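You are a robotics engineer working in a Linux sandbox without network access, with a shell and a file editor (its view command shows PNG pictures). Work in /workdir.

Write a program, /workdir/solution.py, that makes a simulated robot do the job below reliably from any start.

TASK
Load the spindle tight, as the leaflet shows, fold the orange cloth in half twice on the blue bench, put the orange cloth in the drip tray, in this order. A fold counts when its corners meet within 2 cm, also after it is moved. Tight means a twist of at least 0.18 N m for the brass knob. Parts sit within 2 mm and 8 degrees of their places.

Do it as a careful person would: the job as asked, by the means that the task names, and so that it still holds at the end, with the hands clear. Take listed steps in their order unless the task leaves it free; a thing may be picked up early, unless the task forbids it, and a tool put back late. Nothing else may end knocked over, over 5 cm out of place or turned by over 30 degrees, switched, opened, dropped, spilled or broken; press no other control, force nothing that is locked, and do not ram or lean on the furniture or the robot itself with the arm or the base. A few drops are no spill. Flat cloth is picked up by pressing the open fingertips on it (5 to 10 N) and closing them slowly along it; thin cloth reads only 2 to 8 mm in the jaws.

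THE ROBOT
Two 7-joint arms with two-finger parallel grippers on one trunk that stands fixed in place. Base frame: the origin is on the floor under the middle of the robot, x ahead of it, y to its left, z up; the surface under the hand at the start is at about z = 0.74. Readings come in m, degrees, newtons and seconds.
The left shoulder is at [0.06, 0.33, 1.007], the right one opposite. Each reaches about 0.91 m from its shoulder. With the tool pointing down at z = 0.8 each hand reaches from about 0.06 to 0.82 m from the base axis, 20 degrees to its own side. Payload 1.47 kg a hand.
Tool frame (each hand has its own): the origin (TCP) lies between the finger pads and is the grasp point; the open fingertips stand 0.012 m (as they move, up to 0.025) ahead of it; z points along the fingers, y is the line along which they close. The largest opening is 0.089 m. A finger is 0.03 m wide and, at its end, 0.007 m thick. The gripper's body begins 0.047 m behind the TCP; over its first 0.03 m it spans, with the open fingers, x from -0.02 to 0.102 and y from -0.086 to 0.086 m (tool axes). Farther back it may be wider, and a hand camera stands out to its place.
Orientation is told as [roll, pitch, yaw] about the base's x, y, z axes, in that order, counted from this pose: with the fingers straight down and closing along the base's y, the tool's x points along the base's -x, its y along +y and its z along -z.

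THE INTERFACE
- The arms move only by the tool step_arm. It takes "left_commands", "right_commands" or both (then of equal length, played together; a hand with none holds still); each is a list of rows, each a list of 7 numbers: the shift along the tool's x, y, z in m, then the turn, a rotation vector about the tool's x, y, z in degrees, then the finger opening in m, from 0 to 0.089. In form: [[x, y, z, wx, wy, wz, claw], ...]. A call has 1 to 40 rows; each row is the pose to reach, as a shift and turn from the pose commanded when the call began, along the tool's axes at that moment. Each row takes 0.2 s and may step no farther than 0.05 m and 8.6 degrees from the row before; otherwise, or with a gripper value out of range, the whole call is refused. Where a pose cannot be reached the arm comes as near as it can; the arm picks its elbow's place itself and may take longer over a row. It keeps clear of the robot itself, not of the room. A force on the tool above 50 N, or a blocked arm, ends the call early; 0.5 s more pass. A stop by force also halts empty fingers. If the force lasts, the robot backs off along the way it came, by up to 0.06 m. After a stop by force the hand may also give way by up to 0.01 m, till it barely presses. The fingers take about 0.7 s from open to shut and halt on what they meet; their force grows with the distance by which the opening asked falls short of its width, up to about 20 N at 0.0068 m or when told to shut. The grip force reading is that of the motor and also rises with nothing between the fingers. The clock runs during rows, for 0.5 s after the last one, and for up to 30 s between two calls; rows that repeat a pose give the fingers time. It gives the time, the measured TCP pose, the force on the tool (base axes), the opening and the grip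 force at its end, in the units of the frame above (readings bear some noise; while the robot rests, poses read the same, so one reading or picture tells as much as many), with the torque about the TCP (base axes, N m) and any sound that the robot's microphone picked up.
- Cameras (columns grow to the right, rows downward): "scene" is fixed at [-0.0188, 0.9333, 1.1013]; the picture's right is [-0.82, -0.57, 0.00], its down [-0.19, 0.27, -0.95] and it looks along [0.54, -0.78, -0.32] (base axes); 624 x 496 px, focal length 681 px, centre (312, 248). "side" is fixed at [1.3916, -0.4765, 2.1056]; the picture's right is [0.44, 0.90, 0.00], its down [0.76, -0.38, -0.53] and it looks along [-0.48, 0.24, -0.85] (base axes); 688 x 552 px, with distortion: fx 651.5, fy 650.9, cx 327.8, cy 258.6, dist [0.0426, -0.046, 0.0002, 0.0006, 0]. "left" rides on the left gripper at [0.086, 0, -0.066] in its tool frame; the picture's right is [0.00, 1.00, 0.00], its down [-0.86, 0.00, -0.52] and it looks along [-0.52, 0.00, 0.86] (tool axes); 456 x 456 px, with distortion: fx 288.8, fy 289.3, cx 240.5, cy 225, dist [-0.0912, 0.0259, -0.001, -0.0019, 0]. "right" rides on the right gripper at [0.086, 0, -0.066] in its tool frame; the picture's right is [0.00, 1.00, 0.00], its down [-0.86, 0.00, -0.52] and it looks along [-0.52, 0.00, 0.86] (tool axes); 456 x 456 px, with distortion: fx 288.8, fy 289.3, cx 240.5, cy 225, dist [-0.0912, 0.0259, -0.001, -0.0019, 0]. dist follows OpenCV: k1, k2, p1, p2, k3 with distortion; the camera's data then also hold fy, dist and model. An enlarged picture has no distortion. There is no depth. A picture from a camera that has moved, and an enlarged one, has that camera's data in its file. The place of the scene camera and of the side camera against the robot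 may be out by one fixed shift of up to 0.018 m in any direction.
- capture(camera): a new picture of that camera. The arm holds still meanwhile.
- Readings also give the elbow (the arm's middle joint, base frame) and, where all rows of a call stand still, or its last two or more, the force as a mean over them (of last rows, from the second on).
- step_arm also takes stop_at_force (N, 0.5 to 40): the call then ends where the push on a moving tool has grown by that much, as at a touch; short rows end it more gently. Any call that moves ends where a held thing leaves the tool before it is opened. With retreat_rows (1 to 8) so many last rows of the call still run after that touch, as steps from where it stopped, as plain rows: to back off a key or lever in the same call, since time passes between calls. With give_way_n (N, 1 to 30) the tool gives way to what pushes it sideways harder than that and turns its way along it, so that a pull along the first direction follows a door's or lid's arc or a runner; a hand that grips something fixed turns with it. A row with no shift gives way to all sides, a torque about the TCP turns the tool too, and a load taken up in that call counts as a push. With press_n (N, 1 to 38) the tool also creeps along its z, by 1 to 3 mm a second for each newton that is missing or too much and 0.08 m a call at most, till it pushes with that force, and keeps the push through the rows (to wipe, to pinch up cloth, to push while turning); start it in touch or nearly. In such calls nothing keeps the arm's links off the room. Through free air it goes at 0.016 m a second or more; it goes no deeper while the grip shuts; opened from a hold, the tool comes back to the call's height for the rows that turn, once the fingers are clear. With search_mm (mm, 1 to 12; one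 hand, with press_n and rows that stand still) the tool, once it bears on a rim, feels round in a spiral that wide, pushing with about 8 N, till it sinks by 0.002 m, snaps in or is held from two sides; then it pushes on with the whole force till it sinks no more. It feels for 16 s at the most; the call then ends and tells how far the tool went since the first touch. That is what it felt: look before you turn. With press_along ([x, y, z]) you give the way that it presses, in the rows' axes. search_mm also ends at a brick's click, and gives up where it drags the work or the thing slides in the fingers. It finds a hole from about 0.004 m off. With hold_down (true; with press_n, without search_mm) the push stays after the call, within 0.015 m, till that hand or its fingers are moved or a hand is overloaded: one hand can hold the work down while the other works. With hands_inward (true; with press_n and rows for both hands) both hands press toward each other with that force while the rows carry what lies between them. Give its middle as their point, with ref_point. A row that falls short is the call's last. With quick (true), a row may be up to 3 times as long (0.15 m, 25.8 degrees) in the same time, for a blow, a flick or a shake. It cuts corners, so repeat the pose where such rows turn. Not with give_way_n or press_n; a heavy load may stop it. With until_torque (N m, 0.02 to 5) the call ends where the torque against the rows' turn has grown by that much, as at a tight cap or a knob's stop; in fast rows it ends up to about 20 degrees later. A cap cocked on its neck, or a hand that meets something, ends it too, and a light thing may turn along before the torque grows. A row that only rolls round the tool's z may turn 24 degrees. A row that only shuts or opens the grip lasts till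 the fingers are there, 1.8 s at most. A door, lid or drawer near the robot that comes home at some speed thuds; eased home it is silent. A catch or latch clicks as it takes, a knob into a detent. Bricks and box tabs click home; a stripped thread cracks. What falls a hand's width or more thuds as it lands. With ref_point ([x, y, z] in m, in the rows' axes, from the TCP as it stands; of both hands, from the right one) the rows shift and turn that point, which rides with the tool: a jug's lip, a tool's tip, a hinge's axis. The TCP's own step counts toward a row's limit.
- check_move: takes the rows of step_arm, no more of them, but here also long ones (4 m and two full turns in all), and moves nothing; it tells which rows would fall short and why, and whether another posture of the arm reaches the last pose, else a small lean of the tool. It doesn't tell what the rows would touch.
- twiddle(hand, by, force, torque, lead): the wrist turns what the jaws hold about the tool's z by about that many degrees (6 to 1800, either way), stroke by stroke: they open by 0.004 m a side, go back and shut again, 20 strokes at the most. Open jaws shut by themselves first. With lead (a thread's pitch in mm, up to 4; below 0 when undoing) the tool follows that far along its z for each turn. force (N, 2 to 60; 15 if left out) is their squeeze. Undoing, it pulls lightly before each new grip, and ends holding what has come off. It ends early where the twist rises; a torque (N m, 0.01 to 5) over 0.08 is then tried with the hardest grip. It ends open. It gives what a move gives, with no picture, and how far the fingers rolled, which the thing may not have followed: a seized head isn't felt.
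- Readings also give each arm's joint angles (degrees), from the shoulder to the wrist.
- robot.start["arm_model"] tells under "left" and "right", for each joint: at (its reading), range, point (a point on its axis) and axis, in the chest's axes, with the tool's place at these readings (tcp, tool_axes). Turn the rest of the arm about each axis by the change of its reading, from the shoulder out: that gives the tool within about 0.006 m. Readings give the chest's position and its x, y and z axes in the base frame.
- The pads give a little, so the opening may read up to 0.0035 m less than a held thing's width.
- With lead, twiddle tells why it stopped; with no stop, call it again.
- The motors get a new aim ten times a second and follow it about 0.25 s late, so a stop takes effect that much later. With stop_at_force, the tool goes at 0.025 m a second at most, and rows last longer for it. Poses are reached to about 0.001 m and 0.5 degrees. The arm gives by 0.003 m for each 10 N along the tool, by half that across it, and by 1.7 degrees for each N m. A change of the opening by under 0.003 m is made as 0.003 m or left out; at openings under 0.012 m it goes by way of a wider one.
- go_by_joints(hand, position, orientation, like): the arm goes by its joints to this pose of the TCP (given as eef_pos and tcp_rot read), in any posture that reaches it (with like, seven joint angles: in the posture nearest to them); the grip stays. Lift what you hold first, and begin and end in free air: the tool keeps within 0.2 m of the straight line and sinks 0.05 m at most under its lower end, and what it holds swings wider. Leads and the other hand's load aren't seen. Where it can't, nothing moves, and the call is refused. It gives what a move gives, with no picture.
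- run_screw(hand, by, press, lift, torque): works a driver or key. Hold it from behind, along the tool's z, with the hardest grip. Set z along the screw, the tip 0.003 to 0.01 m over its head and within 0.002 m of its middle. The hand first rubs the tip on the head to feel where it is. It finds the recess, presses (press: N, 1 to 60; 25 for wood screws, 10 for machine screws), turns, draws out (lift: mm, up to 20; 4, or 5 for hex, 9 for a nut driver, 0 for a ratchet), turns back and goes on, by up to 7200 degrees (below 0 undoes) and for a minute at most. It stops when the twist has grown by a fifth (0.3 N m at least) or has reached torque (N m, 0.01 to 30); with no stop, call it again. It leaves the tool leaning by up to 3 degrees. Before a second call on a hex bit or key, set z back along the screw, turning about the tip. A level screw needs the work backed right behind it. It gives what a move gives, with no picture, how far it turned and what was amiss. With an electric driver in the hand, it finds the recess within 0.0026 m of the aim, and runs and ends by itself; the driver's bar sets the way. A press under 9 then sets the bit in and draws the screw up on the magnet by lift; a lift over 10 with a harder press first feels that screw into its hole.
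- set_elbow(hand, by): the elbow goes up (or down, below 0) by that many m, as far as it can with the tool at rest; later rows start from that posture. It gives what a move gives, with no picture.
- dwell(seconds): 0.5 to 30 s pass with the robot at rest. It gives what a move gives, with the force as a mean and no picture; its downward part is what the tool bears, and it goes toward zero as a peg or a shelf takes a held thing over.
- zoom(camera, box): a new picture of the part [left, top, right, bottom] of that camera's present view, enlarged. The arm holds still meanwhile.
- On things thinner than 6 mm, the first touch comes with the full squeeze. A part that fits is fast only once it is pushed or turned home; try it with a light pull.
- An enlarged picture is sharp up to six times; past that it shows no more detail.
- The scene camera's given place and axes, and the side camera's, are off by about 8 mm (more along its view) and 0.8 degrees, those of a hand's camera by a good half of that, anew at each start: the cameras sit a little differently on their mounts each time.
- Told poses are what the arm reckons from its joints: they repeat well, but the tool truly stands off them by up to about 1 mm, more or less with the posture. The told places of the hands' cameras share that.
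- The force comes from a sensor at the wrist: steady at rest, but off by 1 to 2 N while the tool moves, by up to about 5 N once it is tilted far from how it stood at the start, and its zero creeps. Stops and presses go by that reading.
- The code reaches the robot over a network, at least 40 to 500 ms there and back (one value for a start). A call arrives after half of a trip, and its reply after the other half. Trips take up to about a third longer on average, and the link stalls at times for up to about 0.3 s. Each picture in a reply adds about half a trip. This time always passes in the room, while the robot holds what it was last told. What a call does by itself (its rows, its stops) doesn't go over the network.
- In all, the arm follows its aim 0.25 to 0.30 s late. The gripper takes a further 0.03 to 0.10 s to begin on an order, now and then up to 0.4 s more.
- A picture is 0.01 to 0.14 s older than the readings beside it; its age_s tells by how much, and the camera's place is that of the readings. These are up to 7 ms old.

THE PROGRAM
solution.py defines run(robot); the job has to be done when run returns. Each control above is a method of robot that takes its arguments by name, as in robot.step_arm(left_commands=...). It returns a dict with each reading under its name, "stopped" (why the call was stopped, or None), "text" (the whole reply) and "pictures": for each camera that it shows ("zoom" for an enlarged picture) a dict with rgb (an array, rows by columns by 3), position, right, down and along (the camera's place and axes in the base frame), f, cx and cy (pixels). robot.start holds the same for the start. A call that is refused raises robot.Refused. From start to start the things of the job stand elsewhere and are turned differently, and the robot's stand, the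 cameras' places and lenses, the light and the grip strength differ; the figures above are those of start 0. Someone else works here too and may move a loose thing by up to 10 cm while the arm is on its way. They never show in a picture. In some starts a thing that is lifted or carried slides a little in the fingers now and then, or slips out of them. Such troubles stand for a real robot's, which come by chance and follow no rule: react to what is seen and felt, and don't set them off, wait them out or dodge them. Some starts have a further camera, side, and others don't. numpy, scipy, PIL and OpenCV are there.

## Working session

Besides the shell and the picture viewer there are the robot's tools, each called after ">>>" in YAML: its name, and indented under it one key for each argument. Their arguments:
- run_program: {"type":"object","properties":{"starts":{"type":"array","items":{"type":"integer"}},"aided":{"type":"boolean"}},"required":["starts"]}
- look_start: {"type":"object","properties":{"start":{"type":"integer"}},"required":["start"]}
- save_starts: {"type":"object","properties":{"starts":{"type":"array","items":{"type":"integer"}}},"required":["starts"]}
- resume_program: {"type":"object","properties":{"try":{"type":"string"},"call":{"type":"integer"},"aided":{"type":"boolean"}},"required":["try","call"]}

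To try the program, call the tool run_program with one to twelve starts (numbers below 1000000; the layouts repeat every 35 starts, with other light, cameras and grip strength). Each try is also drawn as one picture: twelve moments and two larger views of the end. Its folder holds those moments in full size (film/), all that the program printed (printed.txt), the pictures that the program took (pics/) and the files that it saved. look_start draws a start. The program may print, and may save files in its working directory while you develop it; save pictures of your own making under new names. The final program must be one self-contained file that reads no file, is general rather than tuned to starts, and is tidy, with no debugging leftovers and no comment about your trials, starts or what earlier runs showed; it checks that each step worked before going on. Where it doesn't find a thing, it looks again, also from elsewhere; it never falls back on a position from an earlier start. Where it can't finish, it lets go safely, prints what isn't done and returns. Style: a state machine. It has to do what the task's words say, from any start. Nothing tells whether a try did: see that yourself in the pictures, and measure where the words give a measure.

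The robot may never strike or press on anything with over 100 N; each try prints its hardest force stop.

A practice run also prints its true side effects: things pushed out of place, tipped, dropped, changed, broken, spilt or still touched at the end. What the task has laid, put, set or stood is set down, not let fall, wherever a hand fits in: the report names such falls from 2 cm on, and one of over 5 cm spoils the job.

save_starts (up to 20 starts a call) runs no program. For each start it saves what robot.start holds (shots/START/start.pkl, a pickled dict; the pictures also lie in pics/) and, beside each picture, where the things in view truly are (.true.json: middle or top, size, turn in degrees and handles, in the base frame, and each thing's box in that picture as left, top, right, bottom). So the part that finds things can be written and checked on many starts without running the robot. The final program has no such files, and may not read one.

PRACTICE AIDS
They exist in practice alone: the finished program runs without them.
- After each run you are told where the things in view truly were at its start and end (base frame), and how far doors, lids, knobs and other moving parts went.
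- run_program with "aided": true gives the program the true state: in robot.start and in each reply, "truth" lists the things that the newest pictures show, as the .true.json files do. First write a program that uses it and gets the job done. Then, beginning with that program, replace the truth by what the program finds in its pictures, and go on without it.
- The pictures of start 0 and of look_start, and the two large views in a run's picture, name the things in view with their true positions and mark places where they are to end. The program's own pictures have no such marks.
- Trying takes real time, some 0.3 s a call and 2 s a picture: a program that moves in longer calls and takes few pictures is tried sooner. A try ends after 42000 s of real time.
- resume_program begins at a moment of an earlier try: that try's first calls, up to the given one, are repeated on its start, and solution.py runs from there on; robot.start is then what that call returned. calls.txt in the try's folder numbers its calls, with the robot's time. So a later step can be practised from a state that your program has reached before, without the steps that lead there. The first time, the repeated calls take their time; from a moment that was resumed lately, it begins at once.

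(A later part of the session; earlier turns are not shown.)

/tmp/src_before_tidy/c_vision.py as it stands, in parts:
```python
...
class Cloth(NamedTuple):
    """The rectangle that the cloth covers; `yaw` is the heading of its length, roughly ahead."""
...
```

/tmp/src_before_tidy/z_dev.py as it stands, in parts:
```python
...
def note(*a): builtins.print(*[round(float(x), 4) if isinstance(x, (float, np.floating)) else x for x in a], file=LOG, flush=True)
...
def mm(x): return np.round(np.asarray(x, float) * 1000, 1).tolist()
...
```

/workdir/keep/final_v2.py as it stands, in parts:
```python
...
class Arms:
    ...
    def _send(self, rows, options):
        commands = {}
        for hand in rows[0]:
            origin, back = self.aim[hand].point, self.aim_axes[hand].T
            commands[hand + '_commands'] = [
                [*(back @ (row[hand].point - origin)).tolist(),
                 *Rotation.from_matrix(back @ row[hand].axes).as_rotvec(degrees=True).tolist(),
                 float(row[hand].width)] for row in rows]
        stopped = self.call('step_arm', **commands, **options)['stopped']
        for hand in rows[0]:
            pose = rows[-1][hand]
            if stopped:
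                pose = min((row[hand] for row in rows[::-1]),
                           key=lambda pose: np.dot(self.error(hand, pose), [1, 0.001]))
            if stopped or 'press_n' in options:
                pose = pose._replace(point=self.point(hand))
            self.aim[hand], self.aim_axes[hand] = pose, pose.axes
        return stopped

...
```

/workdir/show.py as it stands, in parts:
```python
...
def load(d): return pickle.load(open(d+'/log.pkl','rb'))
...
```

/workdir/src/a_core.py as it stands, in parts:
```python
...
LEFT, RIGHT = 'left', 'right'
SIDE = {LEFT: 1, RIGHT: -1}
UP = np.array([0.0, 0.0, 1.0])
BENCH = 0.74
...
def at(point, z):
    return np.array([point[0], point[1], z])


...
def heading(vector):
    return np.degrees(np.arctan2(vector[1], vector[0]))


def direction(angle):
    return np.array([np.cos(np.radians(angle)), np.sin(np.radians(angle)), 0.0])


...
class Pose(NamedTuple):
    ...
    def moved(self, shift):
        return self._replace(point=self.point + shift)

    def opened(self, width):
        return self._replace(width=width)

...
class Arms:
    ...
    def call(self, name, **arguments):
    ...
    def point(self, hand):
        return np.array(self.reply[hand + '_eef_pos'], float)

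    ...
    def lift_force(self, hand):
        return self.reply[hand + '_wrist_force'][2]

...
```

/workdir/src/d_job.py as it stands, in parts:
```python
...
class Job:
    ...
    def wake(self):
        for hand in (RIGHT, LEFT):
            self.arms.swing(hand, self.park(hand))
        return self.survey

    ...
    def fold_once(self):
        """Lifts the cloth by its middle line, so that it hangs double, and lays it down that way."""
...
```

>>> run_program:
  starts: [316,334,114,105,138,93,97,77,7]
  aided: true

```text
start 316: the program ran to its end; ended at 237 s after 108 calls; force stops 0; side effects: none; picture: runs/083_start316/film.png
truly, at the start (base frame, m): dipping spindle middle [0.522, 0.353, 0.795], turned 2.0 degrees; white spacer middle [0.336, 0.17, 0.747], turned -94.0 degrees; large stator middle [0.546, 0.117, 0.75], turned 91.0 degrees; white spacer middle [0.568, 0.232, 0.747], turned -135.0 degrees; medium stator middle [0.338, 0.302, 0.748], turned 107.0 degrees; white spacer middle [0.568, 0.186, 0.747], turned 140.0 degrees; small stator middle [0.482, 0.198, 0.747], turned -11.0 degrees; brass knob middle [0.38, 0.07, 0.751], turned -130.0 degrees; orange cloth middle [0.428, -0.146, 0.741], its own corners [[0.296, 0.014, 0.741], [0.265, -0.273, 0.741], [0.561, -0.305, 0.741], [0.588, -0.023, 0.741]], 100% lying open; blue bench top [0.55, -0.1, 0.74], turned -90.0 degrees; drip tray top [0.444, -0.431, 0.744], turned -88.0 degrees; drip tray middle [0.444, -0.431, 0.75], turned -88.0 degrees; leaflet middle [0.757, 0.189, 0.873], turned -96.0 degrees
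truly, at the end (base frame, m): dipping spindle middle [0.522, 0.353, 0.795], turned 2.0 degrees; white spacer middle [0.336, 0.17, 0.747], turned -94.0 degrees; large stator middle [0.546, 0.117, 0.75], turned 91.0 degrees; white spacer middle [0.568, 0.232, 0.747], turned -135.0 degrees; medium stator middle [0.338, 0.302, 0.748], turned 107.0 degrees; white spacer middle [0.568, 0.186, 0.747], turned 140.0 degrees; small stator middle [0.482, 0.198, 0.747], turned -11.0 degrees; brass knob middle [0.38, 0.07, 0.751], turned -130.0 degrees; orange cloth middle [0.448, -0.433, 0.747], its own corners [[0.516, -0.359, 0.748], [0.513, -0.36, 0.747], [0.518, -0.369, 0.745], [0.514, -0.364, 0.75]], 25% lying open; blue bench top [0.55, -0.1, 0.74], turned -90.0 degrees; drip tray top [0.444, -0.431, 0.744], turned -88.0 degrees; drip tray middle [0.444, -0.431, 0.75], turned -88.0 degrees

start 334: the program ran to its end; ended at 194 s after 104 calls; force stops 0; side effects: none; picture: runs/083_start334/film.png
truly, at the start (base frame, m): dipping spindle middle [0.552, 0.345, 0.795], turned -31.0 degrees; white spacer middle [0.428, 0.45, 0.747], turned -173.0 degrees; large stator middle [0.554, 0.221, 0.75], turned 4.0 degrees; white spacer middle [0.427, 0.33, 0.747], turned 79.0 degrees; medium stator middle [0.512, 0.141, 0.748], turned 178.0 degrees; white spacer middle [0.399, 0.29, 0.747], turned 179.0 degrees; small stator middle [0.394, 0.194, 0.747], turned -18.0 degrees; brass knob middle [0.389, 0.139, 0.751], turned 68.0 degrees; orange cloth middle [0.556, -0.073, 0.741], its own corners [[0.41, 0.074, 0.741], [0.405, -0.215, 0.741], [0.703, -0.22, 0.741], [0.704, 0.064, 0.741]], 100% lying open; blue bench top [0.65, -0.05, 0.74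], turned -90.0 degrees; drip tray top [0.508, -0.403, 0.744], turned -87.0 degrees; leaflet middle [0.844, 0.235, 0.873], turned -99.0 degrees
truly, at the end (base frame, m): dipping spindle middle [0.552, 0.345, 0.795], turned -31.0 degrees; white spacer middle [0.428, 0.45, 0.747], turned -173.0 degrees; large stator middle [0.554, 0.221, 0.75], turned 4.0 degrees; white spacer middle [0.427, 0.33, 0.747], turned 79.0 degrees; medium stator middle [0.512, 0.141, 0.748], turned 178.0 degrees; white spacer middle [0.399, 0.29, 0.747], turned 179.0 degrees; small stator middle [0.394, 0.194, 0.747], turned -18.0 degrees; brass knob middle [0.389, 0.139, 0.751], turned 68.0 degrees; orange cloth middle [0.51, -0.401, 0.747], its own corners [[0.58, -0.329, 0.748], [0.576, -0.329, 0.746], [0.58, -0.337, 0.745], [0.576, -0.332, 0.75]], 26% lying open; blue bench top [0.65, -0.05, 0.74], turned -90.0 degrees; drip tray top [0.508, -0.403, 0.744], turned -87.0 degrees; drip tray middle [0.508, -0.403, 0.75], turned -87.0 degrees

start 114: the program ran to its end; ended at 1406 s after 660 calls; force stops 0; side effects: none; picture: runs/083_start114/film.png
truly, at the start (base frame, m): dipping spindle middle [0.57, 0.218, 0.795], turned 51.0 degrees; white spacer middle [0.45, 0.308, 0.747], turned -107.0 degrees; large stator middle [0.606, 0.063, 0.75], turned 178.0 degrees; white spacer middle [0.272, 0.135, 0.747], turned 5.0 degrees; medium stator middle [0.525, 0.111, 0.748], turned -61.0 degrees; white spacer middle [0.394, 0.151, 0.747], turned -33.0 degrees; small stator middle [0.293, 0.409, 0.747], turned -172.0 degrees; brass knob middle [0.436, 0.223, 0.751], turned -91.0 degrees; orange cloth middle [0.445, -0.127, 0.741], its own corners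 [[0.322, 0.04, 0.741], [0.275, -0.245, 0.741], [0.568, -0.294, 0.741], [0.612, -0.014, 0.741]], 100% lying open; blue bench top [0.55, -0.1, 0.74], turned -90.0 degrees; drip tray top [0.415, -0.487, 0.744], turned -55.0 degrees; leaflet middle [0.756, 0.149, 0.873], turned -93.0 degrees; drip tray middle [0.415, -0.487, 0.75], turned -55.0 degrees
truly, at the end (base frame, m): dipping spindle middle [0.57, 0.218, 0.795], turned 51.0 degrees; white spacer middle [0.45, 0.308, 0.747], turned -107.0 degrees; large stator middle [0.606, 0.063, 0.75], turned 178.0 degrees; white spacer middle [0.272, 0.135, 0.747], turned 5.0 degrees; medium stator middle [0.525, 0.112, 0.748], turned -62.0 degrees; white spacer middle [0.394, 0.151, 0.747], turned -33.0 degrees; small stator middle [0.293, 0.409, 0.747], turned -172.0 degrees; brass knob middle [0.436, 0.223, 0.751], turned -91.0 degrees; orange cloth middle [0.472, 0.093, 0.748], its own corners [[0.539, 0.138, 0.741], [0.494, 0.131, 0.741], [0.548, 0.098, 0.741], [0.571, 0.095, 0.749]], 29% lying open; blue bench top [0.55, -0.1, 0.74], turned -90.0 degrees; drip tray top [0.415, -0.487, 0.744], turned -55.0 degrees; drip tray middle [0.415, -0.487, 0.75], turned -55.0 degrees

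start 105: the program ran to its end; ended at 189 s after 106 calls; force stops 0; side effects: none; picture: runs/083_start105/film.png
truly, at the start (base frame, m): dipping spindle middle [0.558, 0.13, 0.795], turned -176.0 degrees; white spacer middle [0.641, 0.12, 0.747], turned -160.0 degrees; large stator middle [0.415, 0.253, 0.75], turned 59.0 degrees; white spacer middle [0.626, 0.206, 0.747], turned 55.0 degrees; medium stator middle [0.47, 0.134, 0.748], turned 82.0 degrees; white spacer middle [0.566, 0.404, 0.747], turned -103.0 degrees; small stator middle [0.426, 0.331, 0.747], turned -12.0 degrees; brass knob middle [0.355, 0.401, 0.751], turned -77.0 degrees; orange cloth middle [0.455, -0.135, 0.741], its own corners [[0.314, 0.017, 0.741], [0.299, -0.271, 0.741], [0.596, -0.287, 0.741], [0.608, -0.004, 0.741]], 100% lying open; blue bench top [0.6, -0.1, 0.74], turned -90.0 degrees; drip tray top [0.495, -0.453, 0.744], turned -82.0 degrees; leaflet middle [0.816, 0.261, 0.873], turned -89.0 degrees; drip tray middle [0.495, -0.453, 0.75], turned -82.0 degrees
truly, at the end (base frame, m): dipping spindle middle [0.558, 0.13, 0.795], turned -176.0 degrees; white spacer middle [0.641, 0.12, 0.747], turned -160.0 degrees; large stator middle [0.415, 0.253, 0.75], turned 59.0 degrees; white spacer middle [0.626, 0.206, 0.747], turned 55.0 degrees; medium stator middle [0.47, 0.134, 0.748], turned 82.0 degrees; white spacer middle [0.566, 0.404, 0.747], turned -103.0 degrees; small stator middle [0.426, 0.331, 0.747], turned -12.0 degrees; brass knob middle [0.355, 0.401, 0.751], turned -77.0 degrees; orange cloth middle [0.498, -0.457, 0.747], its own corners [[0.557, -0.375, 0.748], [0.554, -0.376, 0.746], [0.558, -0.383, 0.745], [0.554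, -0.379, 0.75]], 26% lying open; blue bench top [0.6, -0.1, 0.74], turned -90.0 degrees; drip tray top [0.495, -0.453, 0.744], turned -82.0 degrees; drip tray middle [0.495, -0.453, 0.75], turned -82.0 degrees

start 138: the program ran to its end; ended at 193 s after 105 calls; force stops 0; side effects: none; picture: runs/083_start138/film.png
truly, at the start (base frame, m): dipping spindle middle [0.535, 0.353, 0.795], turned 107.0 degrees; white spacer middle [0.4, 0.38, 0.747], turned 149.0 degrees; large stator middle [0.541, 0.251, 0.75], turned 124.0 degrees; white spacer middle [0.259, 0.32, 0.747], turned -22.0 degrees; medium stator middle [0.312, 0.308, 0.748], turned -92.0 degrees; white spacer middle [0.563, 0.179, 0.747], turned -107.0 degrees; small stator middle [0.31, 0.148, 0.747], turned 67.0 degrees; brass knob middle [0.372, 0.29, 0.751], turned 34.0 degrees; orange cloth middle [0.443, -0.077, 0.741], its own corners [[0.295, 0.068, 0.741], [0.293, -0.22, 0.741], [0.591, -0.222, 0.741], [0.59, 0.061, 0.741]], 98% lying open; blue bench top [0.55, -0.05, 0.74], turned -90.0 degrees; drip tray top [0.387, -0.427, 0.744], turned -94.0 degrees; leaflet middle [0.731, 0.254, 0.873], turned -93.0 degrees; drip tray middle [0.387, -0.427, 0.75], turned -94.0 degrees
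truly, at the end (base frame, m): dipping spindle middle [0.535, 0.353, 0.795], turned 107.0 degrees; white spacer middle [0.4, 0.38, 0.747], turned 149.0 degrees; large stator middle [0.541, 0.251, 0.75], turned 124.0 degrees; white spacer middle [0.259, 0.32, 0.747], turned -22.0 degrees; medium stator middle [0.312, 0.308, 0.748], turned -92.0 degrees; white spacer middle [0.563, 0.179, 0.747], turned -107.0 degrees; small stator middle [0.31, 0.148, 0.747], turned 67.0 degrees; brass knob middle [0.372, 0.29, 0.751], turned 34.0 degrees; orange cloth middle [0.39, -0.433, 0.747], its own corners [[0.465, -0.366, 0.747], [0.461, -0.366, 0.746], [0.465, -0.377, 0.745], [0.462, -0.369, 0.749]], 26% lying open; blue bench top [0.55, -0.05, 0.74], turned -90.0 degrees; drip tray top [0.387, -0.427, 0.744], turned -94.0 degrees; drip tray middle [0.387, -0.427, 0.75], turned -94.0 degrees

start 93: the program ran to its end; ended at 215 s after 105 calls; force stops 0; side effects: none; picture: runs/083_start93/film.png
truly, at the start (base frame, m): dipping spindle middle [0.645, 0.112, 0.795], turned 99.0 degrees; white spacer middle [0.386, 0.349, 0.747], turned 74.0 degrees; large stator middle [0.577, 0.354, 0.75], turned 148.0 degrees; white spacer middle [0.498, 0.267, 0.747], turned 19.0 degrees; medium stator middle [0.423, 0.247, 0.748], turned -44.0 degrees; white spacer middle [0.669, 0.215, 0.747], turned -99.0 degrees; small stator middle [0.563, 0.24, 0.747], turned 79.0 degrees; brass knob middle [0.47, 0.158, 0.751], turned 51.0 degrees; orange cloth middle [0.584, -0.124, 0.741], its own corners [[0.427, 0.012, 0.741], [0.444, -0.277, 0.741], [0.741, -0.259, 0.741], [0.722, 0.024, 0.741]], 100% lying open; blue bench top [0.7, -0.1, 0.74], turned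 -90.0 degrees; drip tray top [0.632, -0.451, 0.744], turned -78.0 degrees
truly, at the end (base frame, m): dipping spindle middle [0.645, 0.112, 0.795], turned 99.0 degrees; white spacer middle [0.386, 0.349, 0.747], turned 74.0 degrees; large stator middle [0.577, 0.354, 0.75], turned 148.0 degrees; white spacer middle [0.498, 0.267, 0.747], turned 19.0 degrees; medium stator middle [0.423, 0.247, 0.748], turned -44.0 degrees; white spacer middle [0.669, 0.215, 0.747], turned -99.0 degrees; small stator middle [0.563, 0.24, 0.747], turned 79.0 degrees; brass knob middle [0.47, 0.158, 0.751], turned 51.0 degrees; orange cloth middle [0.639, -0.452, 0.748], its own corners [[0.693, -0.367, 0.748], [0.69, -0.369, 0.746], [0.693, -0.375, 0.745], [0.691, -0.371, 0.75]], 26% lying open; blue bench top [0.7, -0.1, 0.74], turned -90.0 degrees; drip tray top [0.632, -0.451, 0.744], turned -78.0 degrees; drip tray middle [0.632, -0.451, 0.75], turned -78.0 degrees

start 97: the program ran to its end; ended at 181 s after 104 calls; force stops 0; side effects: none; picture: runs/083_start97/film.png
truly, at the start (base frame, m): dipping spindle middle [0.676, 0.163, 0.795], turned 7.0 degrees; white spacer middle [0.591, 0.142, 0.747], turned -60.0 degrees; large stator middle [0.395, 0.397, 0.75], turned 116.0 degrees; white spacer middle [0.487, 0.371, 0.747], turned 74.0 degrees; medium stator middle [0.407, 0.284, 0.748], turned -122.0 degrees; white spacer middle [0.391, 0.164, 0.747], turned -64.0 degrees; small stator middle [0.727, 0.354, 0.747], turned -7.0 degrees; brass knob middle [0.552, 0.256, 0.751], turned -96.0 degrees; orange cloth middle [0.469, -0.026, 0.741], its own corners [[0.315, 0.113, 0.741], [0.325, -0.175, 0.741], [0.623, -0.165, 0.741],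 [0.61, 0.118, 0.741]], 100% lying open; blue bench top [0.65, -0.05, 0.74], turned -90.0 degrees; drip tray top [0.472, -0.414, 0.744], turned -72.0 degrees; drip tray middle [0.472, -0.414, 0.75], turned -72.0 degrees
truly, at the end (base frame, m): dipping spindle middle [0.676, 0.163, 0.795], turned 7.0 degrees; white spacer middle [0.591, 0.142, 0.747], turned -60.0 degrees; large stator middle [0.395, 0.397, 0.75], turned 116.0 degrees; white spacer middle [0.487, 0.371, 0.747], turned 74.0 degrees; medium stator middle [0.407, 0.284, 0.748], turned -122.0 degrees; white spacer middle [0.391, 0.164, 0.747], turned -64.0 degrees; small stator middle [0.727, 0.354, 0.747], turned -7.0 degrees; brass knob middle [0.552, 0.256, 0.751], turned -96.0 degrees; orange cloth middle [0.471, -0.416, 0.747], its own corners [[0.518, -0.327, 0.748], [0.516, -0.329, 0.747], [0.519, -0.335, 0.745], [0.515, -0.332, 0.75]], 26% lying open; blue bench top [0.65, -0.05, 0.74], turned -90.0 degrees; drip tray top [0.472, -0.414, 0.744], turned -72.0 degrees; drip tray middle [0.472, -0.414, 0.75], turned -72.0 degrees

start 77: the program ran to its end; ended at 185 s after 109 calls; force stops 0; side effects: none; picture: runs/083_start77/film.png
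truly, at the start (base frame, m): dipping spindle middle [0.499, 0.163, 0.795], turned -7.0 degrees; white spacer middle [0.421, 0.426, 0.747], turned -90.0 degrees; large stator middle [0.613, 0.157, 0.75], turned -47.0 degrees; white spacer middle [0.367, 0.436, 0.747], turned -107.0 degrees; medium stator middle [0.432, 0.353, 0.748], turned 52.0 degrees; white spacer middle [0.553, 0.239, 0.747], turned -25.0 degrees; small stator middle [0.504, 0.276, 0.747], turned -84.0 degrees; brass knob middle [0.339, 0.141, 0.751], turned -92.0 degrees; orange cloth middle [0.542, -0.066, 0.741], its own corners [[0.383, 0.067, 0.741], [0.404, -0.221, 0.741], [0.701, -0.199, 0.741], [0.677, 0.083, 0.741]], 100% lying open; blue bench top [0.65, -0.05, 0.74], turned -90.0 degrees; drip tray top [0.496, -0.378, 0.744], turned -91.0 degrees; drip tray middle [0.496, -0.378, 0.75], turned -91.0 degrees
truly, at the end (base frame, m): dipping spindle middle [0.499, 0.163, 0.795], turned -7.0 degrees; white spacer middle [0.421, 0.426, 0.747], turned -90.0 degrees; large stator middle [0.613, 0.157, 0.75], turned -47.0 degrees; white spacer middle [0.367, 0.436, 0.747], turned -107.0 degrees; medium stator middle [0.432, 0.353, 0.748], turned 52.0 degrees; white spacer middle [0.553, 0.239, 0.747], turned -25.0 degrees; small stator middle [0.504, 0.276, 0.747], turned -84.0 degrees; brass knob middle [0.339, 0.141, 0.751], turned -92.0 degrees; orange cloth middle [0.502, -0.383, 0.747], its own corners [[0.576, -0.315, 0.748], [0.573, -0.316, 0.747], [0.575, -0.323, 0.745], [0.572, -0.318, 0.75]], 27% lying open; blue bench top [0.65, -0.05, 0.74], turned -90.0 degrees; drip tray top [0.496, -0.378, 0.744], turned -91.0 degrees; drip tray middle [0.496, -0.378, 0.75], turned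 -91.0 degrees

start 7: the program ran to its end; ended at 220 s after 106 calls; force stops 0; side effects: none; picture: runs/083_start7/film.png
truly, at the start (base frame, m): dipping spindle middle [0.499, 0.163, 0.795], turned -7.0 degrees; white spacer middle [0.421, 0.426, 0.747], turned -90.0 degrees; large stator middle [0.613, 0.157, 0.75], turned -47.0 degrees; white spacer middle [0.367, 0.436, 0.747], turned -107.0 degrees; medium stator middle [0.432, 0.353, 0.748], turned 52.0 degrees; white spacer middle [0.553, 0.239, 0.747], turned -25.0 degrees; small stator middle [0.504, 0.276, 0.747], turned -84.0 degrees; brass knob middle [0.339, 0.141, 0.751], turned -92.0 degrees; orange cloth middle [0.542, -0.066, 0.741], its own corners [[0.383, 0.067, 0.741], [0.404, -0.221, 0.741], [0.701, -0.199, 0.741], [0.677, 0.083, 0.741]], 100% lying open; blue bench top [0.65, -0.05, 0.74], turned -90.0 degrees; drip tray top [0.496, -0.378, 0.744], turned -91.0 degrees; drip tray middle [0.496, -0.378, 0.75], turned -91.0 degrees; leaflet middle [0.818, 0.284, 0.873], turned -86.0 degrees
truly, at the end (base frame, m): dipping spindle middle [0.499, 0.163, 0.795], turned -7.0 degrees; white spacer middle [0.421, 0.426, 0.747], turned -90.0 degrees; large stator middle [0.613, 0.157, 0.75], turned -47.0 degrees; white spacer middle [0.367, 0.436, 0.747], turned -107.0 degrees; medium stator middle [0.432, 0.353, 0.748], turned 52.0 degrees; white spacer middle [0.553, 0.239, 0.747], turned -25.0 degrees; small stator middle [0.504, 0.276, 0.747], turned -84.0 degrees; brass knob middle [0.339, 0.141, 0.751], turned -92.0 degrees; orange cloth middle [0.499, -0.377, 0.748], its own corners [[0.571, -0.307, 0.748], [0.567, -0.307, 0.747], [0.572, -0.315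, 0.745], [0.569, -0.311, 0.75]], 26% lying open; blue bench top [0.65, -0.05, 0.74], turned -90.0 degrees; drip tray top [0.496, -0.378, 0.744], turned -91.0 degrees; drip tray middle [0.496, -0.378, 0.75], turned -91.0 degrees
```

```bash
cd /workdir; ./lf 083 | cut -c1-230; grep -v '^\[.*recover\|^tray\|spot err' runs/083_start114/dbg.txt | sed 's/PRINT //; s/the fingers did not catch.*/miss/' | sed -n '7,24p' | cut -c1-140
```

```text
083_start105 [.35,.52]  (73,74 68,70 72,59 70,71) far 15 [.49]  (67,76 64,75 67,68 63,72) far 9 
083_start114 [.31,.29] [.36,0.0125]  (15,98 6,72 72,63 82,56) far 79 [.23]  (19,95 10,66 73,62 82,54) far 76 [.21]  (18,96 10,66 73,63 82,56) far 76 [.21]  (19,96 10,66 73,63 82,55) far 75 [.23]  (20,96 10,66 73,63 83,55) far 75 [
083_start138 [.36,.53]  (72,74 66,72 73,57 69,71) far 17 [.57]  (73,79 69,79 74,68 70,76) far 12 
083_start316 [.44,.55]  (71,76 68,74 73,61 70,72) far 15 [.64]  (71,74 68,73 73,64 69,69) far 11 
083_start334 [.44,.52]  (71,75 67,72 72,61 68,71) far 14 [.52]  (72,70 68,70 72,62 68,67) far 9 
083_start7 [.42,.61]  (71,74 65,72 72,61 70,69) far 13 [.57]  (69,67 65,67 70,59 67,63) far 10 
083_start77 [.49,.53]  (71,74 68,69 70,61 68,70) far 13 [.53]  (68,76 65,75 68,68 64,73) far 9 
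083_start93 [.35,.55]  (71,75 67,70 69,63 68,71) far 12 [.59]  (68,74 65,73 67,67 65,71) far 9 
083_start97 [.52,.56]  (72,72 69,69 70,61 68,69) far 12 [.52]  (78,73 76,71 77,65 74,69) far 9 
fix [-2.0, 4.6, 4.0] [-0.   -0.56 -0.49]
[35] survey 61.1
seen 2 views 7 missing [] maxerr 2 
[47] inspect_cloth 74.5
cloth [ 0.445 -0.128] yaw -10 size [298.8, 294.1] own [[-149, 144], [-147, -144], [150, -143], [146, 141]] near 289 far 415
[49] fold_once 79.8
pinch [0.0023, 0.0023]
[67] inspect_cloth 123.0
cloth [ 0.453 -0.126] yaw -7 size [149.6, 298.4] own [[42, 158], [73, -139], [74, -144], [67, 146]] near 27 far 304
[69] fold_again 126.3
plan ['left', 'right'] 0.0 6
pinch [0.0031, 0.0029]
fold_again: miss
  ! 88 stopped in row 3 (right hand): the held thing left the tool; the commanded pose is now the measured one
[90] inspect_cloth 199.3
cloth [ 0.46  -0.121] yaw -5 size [150.4, 292.7] own [[58, 150], [72, -140], [77, -138], [77, 130]] near 27 far 290
[92] fold_again 204.6
plan ['left', 'right'] 0.0 6
```

```bash
cd /workdir && awk '$1>=55 && $1<=67' runs/083_start114/trace.txt | sed 's/step_arm //; s/, /,/g; s/\[[-0-9,]*\] *$//' | cut -c1-135; python3 - <<'E'
import pickle,cv2,numpy as np
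G={'__name__':'s'}; exec(open('/workdir/keep/final_v2.py').read(),G)
import sys,types
class U(pickle.Unpickler):
    def find_class(s,m,n):
        try: return super().find_class(m,n)
        except Exception: return G[n]
ims=[]
for r,ns in (('083_start114',(48,68)),('083_start334',None)):
    P=U(open(f'/workdir/runs/{r}/log.pkl','rb')).load(); P=[e for e in P if e.get('tag')=='cloth'][:2]
    for e in P:
        im=cv2.imdecode(e['png'],1)[...,::-1]; ims.append(cv2.resize(im[60:400,60:400],(400,400),interpolation=cv2.INTER_CUBIC))
cv2.imwrite('/workdir/v.png',np.hstack([ims[0],ims[1],ims[3]]))
E
```

```text
55 93.5 r 5  [0.4208,-0.2544,0.7934] [0.0,0.0,-99.8] [0.0,0.1,0.1] 0.0395 0.0 
56 94.8 r 2  [0.4221,-0.2548,0.7944] [0.1,0.0,-99.8] [-0.1,0.1,0.0] 0.0395 0.0 
58 97.0 l 1 {'stop_at_force': 6} [0.4632,0.0001,0.7756] [0.2,-0.1,80.3] [-0.1,0.0,0.0] 0.04 0.0 
58 97.0 r 1 {'stop_at_force': 6} [0.4212,-0.2546,0.7758] [0.0,0.0,-99.8] [0.0,0.0,0.2] 0.0395 0.1 
59 99.3 l 7 {'press_n': 7} [0.4641,-0.0004,0.7656] [-0.2,-0.1,80.2] [-1.0,1.1,7.7] 0.0403 0.8 
59 99.3 r 7 {'press_n': 7} [0.4225,-0.2543,0.7659] [0.1,0.0,-99.8] [-1.8,-0.3,8.5] 0.04 1.4 
60 103.1 l 14 {'press_n': 7} [0.4646,-0.0014,0.7662] [-0.4,0.0,80.3] [-0.3,0.3,8.2] 0.0052 4.7 
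60 103.1 r 14 {'press_n': 7} [0.4232,-0.2544,0.7665] [0.2,-0.1,-99.6] [-0.1,-0.8,7.8] 0.0044 3.5 
61 104.7 l 3  [0.4621,0.001,0.7796] [-0.2,0.2,80.3] [0.1,0.0,-0.2] 0.0023 21.6 
61 104.7 r 3  [0.4211,-0.2542,0.7819] [0.0,-0.1,-99.6] [0.0,0.0,0.0] 0.0023 21.9 
62 107.0 l 7  [0.4638,0.0022,0.9172] [0.1,-0.1,80.3] [-0.3,-1.5,-0.2] 0.0023 21.5 
62 107.0 r 7  [0.4209,-0.2576,0.9166] [0.1,0.0,-99.8] [0.7,1.4,-0.4] 0.0023 21.2 
63 109.9 l 10  [0.6054,-0.0221,0.9185] [0.1,-0.1,80.3] [-0.5,-1.8,-0.1] 0.0023 21.9 
63 109.9 r 10  [0.5621,-0.2822,0.9183] [0.1,0.1,-100.0] [0.3,2.1,0.0] 0.0023 22.2 
64 114.3 l 17  [0.43,0.0086,0.7699] [-0.1,-0.1,80.3] [-0.1,-2.3,2.2] 0.0023 21.8 
64 114.3 r 17  [0.3863,-0.2514,0.7692] [0.2,0.1,-100.0] [0.8,2.1,0.6] 0.0023 21.7 
65 116.4 l 6  [0.4008,0.0143,0.7724] [0.0,-0.2,80.4] [-0.4,-0.2,-0.2] 0.0195 0.1 
65 116.4 r 6  [0.357,-0.2465,0.771] [0.2,0.1,-100.1] [-0.1,-0.1,0.1] 0.0203 0.0 
66 118.9 l 4  [0.4015,0.014,0.9142] [0.1,-0.2,80.4] [0.1,0.2,0.0] 0.0296 0.0 
66 118.9 r 4  [0.3566,-0.2469,0.9145] [0.2,0.1,-100.1] [0.0,0.2,-0.1] 0.0304 0.1 
67 123.0 r 16  [0.3213,-0.4507,1.0576] [-0.2,-0.2,-179.9] [0.2,-0.1,0.1] 0.0304 0.1 
```

View /workdir/v.png

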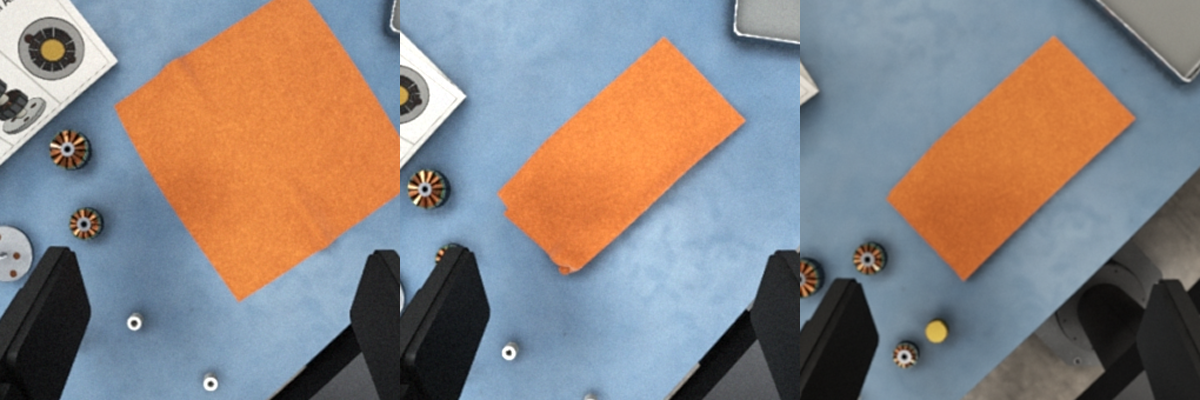

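```bash
cd /workdir && cat > src/s_lay.py <<'E'
class Done(Exception): pass
PATHS_ = {'A': ([(-0.035, 0.017), (0.0, 0.005)], 0.015),
          'B': ([(-0.158, 0.132), (-0.104, 0.117), (-0.044, 0.057), (0.0, 0.005)], 0.012),
          'C': ([(-0.160, 0.130), (-0.118, 0.115), (-0.025, 0.020), (0.0, 0.005)], 0.012)}
def corners_(job):
    for cam in ('scene', 'right', 'left'):
        T = [t for t in job.arms.call('capture', camera=cam)['truth'] if t['name'] == 'orange cloth']
        if T: return np.array(T[0]['own_corners'])
def START(job):
    arms = job.arms; job.wake(); job.tight = True; job.loaded = 7; G = globals()
    C = np.array([t for t in arms.robot.start['truth'] if t['name'] == 'orange cloth'][0]['own_corners'])
    yaw = (heading(C[2] + C[3] - C[0] - C[1]) + 45) % 90 - 45
    job.cloth = c = Cloth(at(C.mean(0), BENCH), yaw, 0.298, 0.294)
    def across(view, p, yaw):
        m = (C[0] + C[3]) / 2 if (p - c.middle) @ c.left > 0 else (C[1] + C[2]) / 2
        return p + c.ahead * ((m - p) @ c.ahead + 0.0015), 0.295
    G['cloth_has_moved'] = lambda *a: False; G['cloth_across'] = across; job.eyes.look = lambda h: None; job.views = [None]
    drape = job.drape
    def lay(grips, way, stations, **o):
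        first = stations[0]
        for k in range(15):
            drape(grips, way, [first], step=0.02); drape(grips, way, [(-0.178, 0.155)], step=0.02, hold=2); name = 'ABC'[k % 3]
            if k == 0:
                H = corners_(job); p = (arms.point(LEFT) + arms.point(RIGHT)) / 2; note('hang', mm((H - p) @ c.ahead), mm(H[:, 2] - BENCH))
            drape(grips, way, PATHS_[name][0], step=PATHS_[name][1]); F = [arms.lift_force(h) for h in grips]
            H = corners_(job); a = (H - H.mean(0)) @ c.ahead
            note('L', name, round(1000 * (a[0] - a[3])), round(1000 * (a[1] - a[2])), F)
        raise Done
    job.drape = lay
    with suppress(Done): job.fold_once()
E
./bld a_core b_view c_vision d_job z_dev s_lay
```

```text
(no output)
```

>>> run_program:
  starts: [114,138,316,105]
  aided: true

```text
start 114: the program ran to its end; ended at 196 s after 73 calls; force stops 0; side effects: dip cloth is still touched; picture: runs/084_start114/film.png
truly, at the start (base frame, m): dipping spindle middle [0.57, 0.218, 0.795], turned 51.0 degrees; white spacer middle [0.45, 0.308, 0.747], turned -107.0 degrees; large stator middle [0.606, 0.063, 0.75], turned 178.0 degrees; white spacer middle [0.272, 0.135, 0.747], turned 5.0 degrees; medium stator middle [0.525, 0.111, 0.748], turned -61.0 degrees; white spacer middle [0.394, 0.151, 0.747], turned -33.0 degrees; small stator middle [0.293, 0.409, 0.747], turned -172.0 degrees; brass knob middle [0.436, 0.223, 0.751], turned -91.0 degrees; orange cloth middle [0.445, -0.127, 0.741], its own corners [[0.322, 0.04, 0.741], [0.275, -0.245, 0.741], [0.568, -0.294, 0.741], [0.612, -0.014, 0.741]], 100% lying open; blue bench top [0.55, -0.1, 0.74], turned -90.0 degrees; drip tray top [0.415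, -0.487, 0.744], turned -55.0 degrees; leaflet middle [0.756, 0.149, 0.873], turned -93.0 degrees; drip tray middle [0.415, -0.487, 0.75], turned -55.0 degrees
truly, at the end (base frame, m): dipping spindle middle [0.57, 0.218, 0.795], turned 51.0 degrees; white spacer middle [0.45, 0.308, 0.747], turned -107.0 degrees; large stator middle [0.606, 0.063, 0.75], turned 178.0 degrees; white spacer middle [0.272, 0.135, 0.747], turned 5.0 degrees; medium stator middle [0.525, 0.111, 0.748], turned -61.0 degrees; white spacer middle [0.394, 0.151, 0.747], turned -33.0 degrees; small stator middle [0.293, 0.409, 0.747], turned -172.0 degrees; brass knob middle [0.436, 0.223, 0.751], turned -91.0 degrees; orange cloth middle [0.475, -0.131, 0.742], its own corners [[0.564, 0.005, 0.741], [0.518, -0.288, 0.741], [0.521, -0.288, 0.743], [0.565, 0.0, 0.743]], 48% lying open; blue bench top [0.55, -0.1, 0.74], turned -90.0 degrees; drip tray top [0.415, -0.487, 0.744], turned -55.0 degrees; drip tray middle [0.415, -0.487, 0.75], turned -55.0 degrees; leaflet middle [0.756, 0.149, 0.873], turned -93.0 degrees

start 138: the program ran to its end; ended at 181 s after 73 calls; force stops 0; side effects: dip cloth is still touched; picture: runs/084_start138/film.png
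truly, at the start (base frame, m): dipping spindle middle [0.535, 0.353, 0.795], turned 107.0 degrees; white spacer middle [0.4, 0.38, 0.747], turned 149.0 degrees; large stator middle [0.541, 0.251, 0.75], turned 124.0 degrees; white spacer middle [0.259, 0.32, 0.747], turned -22.0 degrees; medium stator middle [0.312, 0.308, 0.748], turned -92.0 degrees; white spacer middle [0.563, 0.179, 0.747], turned -107.0 degrees; small stator middle [0.31, 0.148, 0.747], turned 67.0 degrees; brass knob middle [0.372, 0.29, 0.751], turned 34.0 degrees; orange cloth middle [0.443, -0.077, 0.741], its own corners [[0.295, 0.068, 0.741], [0.293, -0.22, 0.741], [0.591, -0.222, 0.741], [0.59, 0.061, 0.741]], 98% lying open; blue bench top [0.55, -0.05, 0.74], turned -90.0 degrees; drip tray top [0.387, -0.427, 0.744], turned -94.0 degrees; leaflet middle [0.731, 0.254, 0.873], turned -93.0 degrees; drip tray middle [0.387, -0.427, 0.75], turned -94.0 degrees
truly, at the end (base frame, m): dipping spindle middle [0.535, 0.353, 0.795], turned 107.0 degrees; white spacer middle [0.4, 0.38, 0.747], turned 149.0 degrees; large stator middle [0.541, 0.251, 0.75], turned 124.0 degrees; white spacer middle [0.259, 0.32, 0.747], turned -22.0 degrees; medium stator middle [0.312, 0.308, 0.748], turned -92.0 degrees; white spacer middle [0.563, 0.179, 0.747], turned -107.0 degrees; small stator middle [0.31, 0.148, 0.747], turned 67.0 degrees; brass knob middle [0.372, 0.29, 0.751], turned 34.0 degrees; orange cloth middle [0.474, -0.077, 0.742], its own corners [[0.541, 0.072, 0.741], [0.541, -0.224, 0.741], [0.544, -0.225, 0.743], [0.543, 0.066, 0.743]], 49% lying open; blue bench top [0.55, -0.05, 0.74], turned -90.0 degrees; drip tray top [0.387, -0.427, 0.744], turned -94.0 degrees; drip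 tray middle [0.387, -0.427, 0.75], turned -94.0 degrees; leaflet middle [0.731, 0.254, 0.873], turned -93.0 degrees

start 316: the program ran to its end; ended at 211 s after 73 calls; force stops 0; side effects: dip cloth is still touched; picture: runs/084_start316/film.png
truly, at the start (base frame, m): dipping spindle middle [0.522, 0.353, 0.795], turned 2.0 degrees; white spacer middle [0.336, 0.17, 0.747], turned -94.0 degrees; large stator middle [0.546, 0.117, 0.75], turned 91.0 degrees; white spacer middle [0.568, 0.232, 0.747], turned -135.0 degrees; medium stator middle [0.338, 0.302, 0.748], turned 107.0 degrees; white spacer middle [0.568, 0.186, 0.747], turned 140.0 degrees; small stator middle [0.482, 0.198, 0.747], turned -11.0 degrees; brass knob middle [0.38, 0.07, 0.751], turned -130.0 degrees; orange cloth middle [0.428, -0.146, 0.741], its own corners [[0.296, 0.014, 0.741], [0.265, -0.273, 0.741], [0.561, -0.305, 0.741], [0.588, -0.023, 0.741]], 100% lying open; blue bench top [0.55, -0.1, 0.74], turned -90.0 degrees; drip tray top [0.444, -0.431, 0.744], turned -88.0 degrees; drip tray middle [0.444, -0.431, 0.75], turned -88.0 degrees; leaflet middle [0.757, 0.189, 0.873], turned -96.0 degrees
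truly, at the end (base frame, m): dipping spindle middle [0.522, 0.353, 0.795], turned 2.0 degrees; white spacer middle [0.336, 0.17, 0.747], turned -94.0 degrees; large stator middle [0.546, 0.117, 0.75], turned 91.0 degrees; white spacer middle [0.568, 0.232, 0.747], turned -135.0 degrees; medium stator middle [0.338, 0.302, 0.748], turned 107.0 degrees; white spacer middle [0.568, 0.186, 0.747], turned 140.0 degrees; small stator middle [0.482, 0.198, 0.747], turned -11.0 degrees; brass knob middle [0.38, 0.07, 0.751], turned -130.0 degrees; orange cloth middle [0.46, -0.148, 0.742], its own corners [[0.541, -0.007, 0.741], [0.512, -0.302, 0.741], [0.516, -0.301, 0.742], [0.542, -0.013, 0.743]], 47% lying open; blue bench top [0.55, -0.1, 0.74], turned -90.0 degrees; drip tray top [0.444, -0.431, 0.744], turned -88.0 degrees; drip tray middle [0.444, -0.431, 0.75], turned -88.0 degrees; leaflet middle [0.757, 0.189, 0.873], turned -96.0 degrees

start 105: the program ran to its end; ended at 178 s after 73 calls; force stops 0; side effects: dip cloth is still touched; picture: runs/084_start105/film.png
truly, at the start (base frame, m): dipping spindle middle [0.558, 0.13, 0.795], turned -176.0 degrees; white spacer middle [0.641, 0.12, 0.747], turned -160.0 degrees; large stator middle [0.415, 0.253, 0.75], turned 59.0 degrees; white spacer middle [0.626, 0.206, 0.747], turned 55.0 degrees; medium stator middle [0.47, 0.134, 0.748], turned 82.0 degrees; white spacer middle [0.566, 0.404, 0.747], turned -103.0 degrees; small stator middle [0.426, 0.331, 0.747], turned -12.0 degrees; brass knob middle [0.355, 0.401, 0.751], turned -77.0 degrees; orange cloth middle [0.455, -0.135, 0.741], its own corners [[0.314, 0.017, 0.741], [0.299, -0.271, 0.741], [0.596, -0.287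, 0.741], [0.608, -0.004, 0.741]], 100% lying open; blue bench top [0.6, -0.1, 0.74], turned -90.0 degrees; drip tray top [0.495, -0.453, 0.744], turned -82.0 degrees; leaflet middle [0.816, 0.261, 0.873], turned -89.0 degrees; drip tray middle [0.495, -0.453, 0.75], turned -82.0 degrees
truly, at the end (base frame, m): dipping spindle middle [0.558, 0.13, 0.795], turned -176.0 degrees; white spacer middle [0.641, 0.12, 0.747], turned -160.0 degrees; large stator middle [0.415, 0.253, 0.75], turned 59.0 degrees; white spacer middle [0.626, 0.206, 0.747], turned 55.0 degrees; medium stator middle [0.47, 0.134, 0.748], turned 82.0 degrees; white spacer middle [0.566, 0.404, 0.747], turned -103.0 degrees; small stator middle [0.426, 0.331, 0.747], turned -12.0 degrees; brass knob middle [0.355, 0.401, 0.751], turned -77.0 degrees; orange cloth middle [0.474, -0.135, 0.742], its own corners [[0.547, 0.01, 0.741], [0.534, -0.286, 0.741], [0.537, -0.285, 0.742], [0.548, 0.004, 0.743]], 47% lying open; blue bench top [0.6, -0.1, 0.74], turned -90.0 degrees; drip tray top [0.495, -0.453, 0.744], turned -82.0 degrees; drip tray middle [0.495, -0.453, 0.75], turned -82.0 degrees
```

```bash
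cd /workdir && for d in runs/084_*; do echo "${d##*start} $(grep '^hang' $d/dbg.txt)"; for p in A B C; do echo "  $(grep "^L $p" $d/dbg.txt | sed 's/^L //; s/, /,/g' | tr '\n' ' ')"; done; done
```

```text
105 hang [1.7, 6.1, 9.1, 8.2] [20.0, 19.0, 20.0, 22.0]
  A -1 -2 [1.0,0.9] A -1 -3 [0.6,0.5] A -1 -3 [0.8,0.8] A -1 -3 [1.0,0.8] A -2 -3 [0.9,0.5] 
  B -1 -3 [0.8,1.0] B -1 -3 [0.7,1.0] B -1 -3 [0.9,0.6] B -1 -3 [1.0,0.8] B -1 -3 [0.7,0.3] 
  C -1 -4 [0.6,1.0] C -1 -4 [0.7,0.7] C -1 -3 [1.0,0.6] C -1 -4 [0.9,0.6] C -1 -4 [0.7,0.7] 
114 hang [-6.7, -1.6, 0.6, 0.4] [20.0, 19.0, 19.0, 21.0]
  A -2 -1 [0.4,1.0] A -1 -2 [0.8,0.9] A -1 -3 [0.6,1.2] A -1 -2 [0.6,1.1] A -1 -1 [0.3,1.1] 
  B -1 -3 [0.5,1.5] B -1 -2 [0.5,1.0] B -1 -2 [0.8,1.3] B -2 -3 [0.7,1.0] B -2 -1 [0.8,1.1] 
  C -2 -2 [0.8,1.0] C -2 -3 [0.4,1.1] C -2 -2 [0.5,1.0] C -2 -3 [0.5,1.0] C -2 -3 [0.7,1.5] 
138 hang [4.2, 11.7, 14.7, 10.3] [22.0, 17.0, 18.0, 24.0]
  A -2 -2 [0.4,1.6] A -2 -2 [0.7,1.5] A -2 -4 [0.3,1.7] A -2 -2 [0.6,2.1] A -2 -3 [0.8,1.8] 
  B 0 -2 [0.7,1.8] B -2 -3 [0.6,1.9] B -2 -3 [0.5,1.6] B -2 -3 [0.7,2.0] B -1 -3 [0.7,2.0] 
  C -2 -2 [0.5,1.6] C -2 -3 [0.8,1.6] C -2 -4 [0.6,1.5] C -2 -4 [0.7,2.0] C -2 -3 [0.6,2.4] 
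316 hang [-9.2, -4.0, -0.9, -2.4] [19.0, 20.0, 21.0, 21.0]
  A -1 -2 [0.8,0.8] A -2 -2 [1.2,0.8] A -1 -2 [1.6,1.0] A -2 -2 [1.5,0.7] A -2 -3 [1.2,0.9] 
  B -1 -3 [1.4,0.8] B -2 -4 [1.6,0.9] B -2 -3 [1.6,0.9] B -2 -3 [1.4,0.9] B -2 -4 [1.7,0.8] 
  C -1 -5 [1.5,1.1] C -2 -5 [1.8,1.1] C -2 -4 [1.3,0.8] C -2 -5 [1.4,1.1] C -2 -4 [1.5,1.0] 
```

```bash
cd /workdir && python3 - <<'E'
s=open('src/s_lay.py').read(); s=s[:s.index('def START')]+'''def START(job):
    arms = job.arms; way = -direction(-10); ahead = -way
    grips = {h: arms.aim[h].opened(0.0).moved(way * 0.178 - UP * 0.155) for h in SIDE}
    for h in SIDE: arms.aim[h] = arms.aim[h].opened(0.0)
    for k, name in enumerate('ABA'):
        if k: job.drape(grips, way, [(-0.035, 0.153)], step=0.02); job.drape(grips, way, [(-0.178, 0.155)], step=0.02, hold=2)
        H = corners_(job); p = (arms.point(LEFT) + arms.point(RIGHT)) / 2; note('hang', mm((H - p) @ ahead), mm((H - p) @ direction(80)), mm(H[:, 2] - BENCH))
        job.drape(grips, way, PATHS_[name][0], step=PATHS_[name][1]); F = [arms.lift_force(h) for h in grips]
        H = corners_(job); a = (H - H.mean(0)) @ ahead
        note('L', name, round(1000 * (a[0] - a[3])), round(1000 * (a[1] - a[2])), F)
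'''
open('src/s_lay2.py','w').write(s)
E
./bld a_core b_view c_vision d_job z_dev s_lay2; sed -n 63,66p runs/083_start114/calls.txt
```

```text
63 109.9 s step_arm
64 114.3 s step_arm
65 116.4 s step_arm
66 118.9 s step_arm
```

>>> resume_program:
  try: "083_start114"
  call: 63
  aided: true

```text
start 114: the program ran to its end; ended at 138 s after 13 calls; force stops 0; side effects: dip cloth is still touched; picture: runs/085_start114/film.png
truly, at the start (base frame, m): dipping spindle middle [0.57, 0.218, 0.795], turned 51.0 degrees; white spacer middle [0.45, 0.308, 0.747], turned -107.0 degrees; large stator middle [0.606, 0.063, 0.75], turned 178.0 degrees; white spacer middle [0.272, 0.135, 0.747], turned 5.0 degrees; medium stator middle [0.525, 0.111, 0.748], turned -61.0 degrees; white spacer middle [0.394, 0.151, 0.747], turned -33.0 degrees; small stator middle [0.293, 0.409, 0.747], turned -172.0 degrees; brass knob middle [0.436, 0.223, 0.751], turned -91.0 degrees; orange cloth middle [0.445, -0.127, 0.741], its own corners [[0.322, 0.04, 0.741], [0.275, -0.245, 0.741], [0.568, -0.294, 0.741], [0.612, -0.014, 0.741]], 100% lying open; blue bench top [0.55, -0.1, 0.74], turned -90.0 degrees; drip tray top [0.415, -0.487, 0.744], turned -55.0 degrees; leaflet middle [0.756, 0.149, 0.873], turned -93.0 degrees; drip tray middle [0.415, -0.487, 0.75], turned -55.0 degrees
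truly, at the end (base frame, m): dipping spindle middle [0.57, 0.218, 0.795], turned 51.0 degrees; white spacer middle [0.45, 0.308, 0.747], turned -107.0 degrees; large stator middle [0.606, 0.063, 0.75], turned 178.0 degrees; white spacer middle [0.272, 0.135, 0.747], turned 5.0 degrees; medium stator middle [0.525, 0.111, 0.748], turned -61.0 degrees; white spacer middle [0.394, 0.151, 0.747], turned -33.0 degrees; small stator middle [0.293, 0.409, 0.747], turned -172.0 degrees; brass knob middle [0.436, 0.223, 0.751], turned -91.0 degrees; orange cloth middle [0.469, -0.13, 0.742], its own corners [[0.555, 0.01, 0.741], [0.512, -0.285, 0.741], [0.515, -0.288, 0.743], [0.559, 0.001, 0.743]], 48% lying open; blue bench top [0.55, -0.1, 0.74], turned -90.0 degrees; drip tray top [0.415, -0.487, 0.744], turned -55.0 degrees; drip tray middle [0.415, -0.487, 0.75], turned -55.0 degrees; leaflet middle [0.756, 0.149, 0.873], turned -93.0 degrees
```

```bash
cd /workdir; cat runs/085_start114/dbg.txt | head -8 | cut -c1-150
```

```text
hang [-6.6, -1.0, 0.5, 8.0] [154.2, -142.3, -145.1, 146.7] [29.0, 18.0, 19.0, 30.0]
L A -25 -2 [1.9, 0.7]
hang [0.5, 6.2, 8.7, 9.1] [154.4, -143.1, -145.8, 145.7] [31.0, 19.0, 20.0, 26.0]
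L B -8 -3 [2.5, 0.6]
hang [6.8, -0.8, 3.9, 11.2] [154.8, -142.0, -145.2, 147.5] [30.0, 19.0, 20.0, 28.0]
L A -6 -3 [1.3, 0.5]
seats [] spot errs [0.0, 0.0] time 137.4 pics 6
```

```bash
cd /workdir && sed -i "s/enumerate('ABA')/enumerate('BABA')/" src/s_lay2.py && ./bld a_core b_view c_vision d_job z_dev s_lay2
```

```text
(no output)
```

>>> resume_program:
  try: "083_start114"
  call: 63
  aided: true

```text
start 114: the program ran to its end; ended at 150 s after 18 calls; force stops 0; side effects: dip cloth is still touched; picture: runs/086_start114/film.png
truly, at the start (base frame, m): dipping spindle middle [0.57, 0.218, 0.795], turned 51.0 degrees; white spacer middle [0.45, 0.308, 0.747], turned -107.0 degrees; large stator middle [0.606, 0.063, 0.75], turned 178.0 degrees; white spacer middle [0.272, 0.135, 0.747], turned 5.0 degrees; medium stator middle [0.525, 0.111, 0.748], turned -61.0 degrees; white spacer middle [0.394, 0.151, 0.747], turned -33.0 degrees; small stator middle [0.293, 0.409, 0.747], turned -172.0 degrees; brass knob middle [0.436, 0.223, 0.751], turned -91.0 degrees; orange cloth middle [0.445, -0.127, 0.741], its own corners [[0.322, 0.04, 0.741], [0.275, -0.245, 0.741], [0.568, -0.294, 0.741], [0.612, -0.014, 0.741]], 100% lying open; blue bench top [0.55, -0.1, 0.74], turned -90.0 degrees; drip tray top [0.415, -0.487, 0.744], turned -55.0 degrees; leaflet middle [0.756, 0.149, 0.873], turned -93.0 degrees; drip tray middle [0.415, -0.487, 0.75], turned -55.0 degrees
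truly, at the end (base frame, m): dipping spindle middle [0.57, 0.218, 0.795], turned 51.0 degrees; white spacer middle [0.45, 0.308, 0.747], turned -107.0 degrees; large stator middle [0.606, 0.063, 0.75], turned 178.0 degrees; white spacer middle [0.272, 0.135, 0.747], turned 5.0 degrees; medium stator middle [0.525, 0.111, 0.748], turned -61.0 degrees; white spacer middle [0.394, 0.151, 0.747], turned -33.0 degrees; small stator middle [0.293, 0.409, 0.747], turned -172.0 degrees; brass knob middle [0.436, 0.223, 0.751], turned -91.0 degrees; orange cloth middle [0.469, -0.129, 0.742], its own corners [[0.555, 0.011, 0.741], [0.512, -0.284, 0.741], [0.515, -0.288, 0.742], [0.559, 0.001, 0.742]], 48% lying open; blue bench top [0.55, -0.1, 0.74], turned -90.0 degrees; drip tray top [0.415, -0.487, 0.744], turned -55.0 degrees; drip tray middle [0.415, -0.487, 0.75], turned -55.0 degrees; leaflet middle [0.756, 0.149, 0.873], turned -93.0 degrees
```

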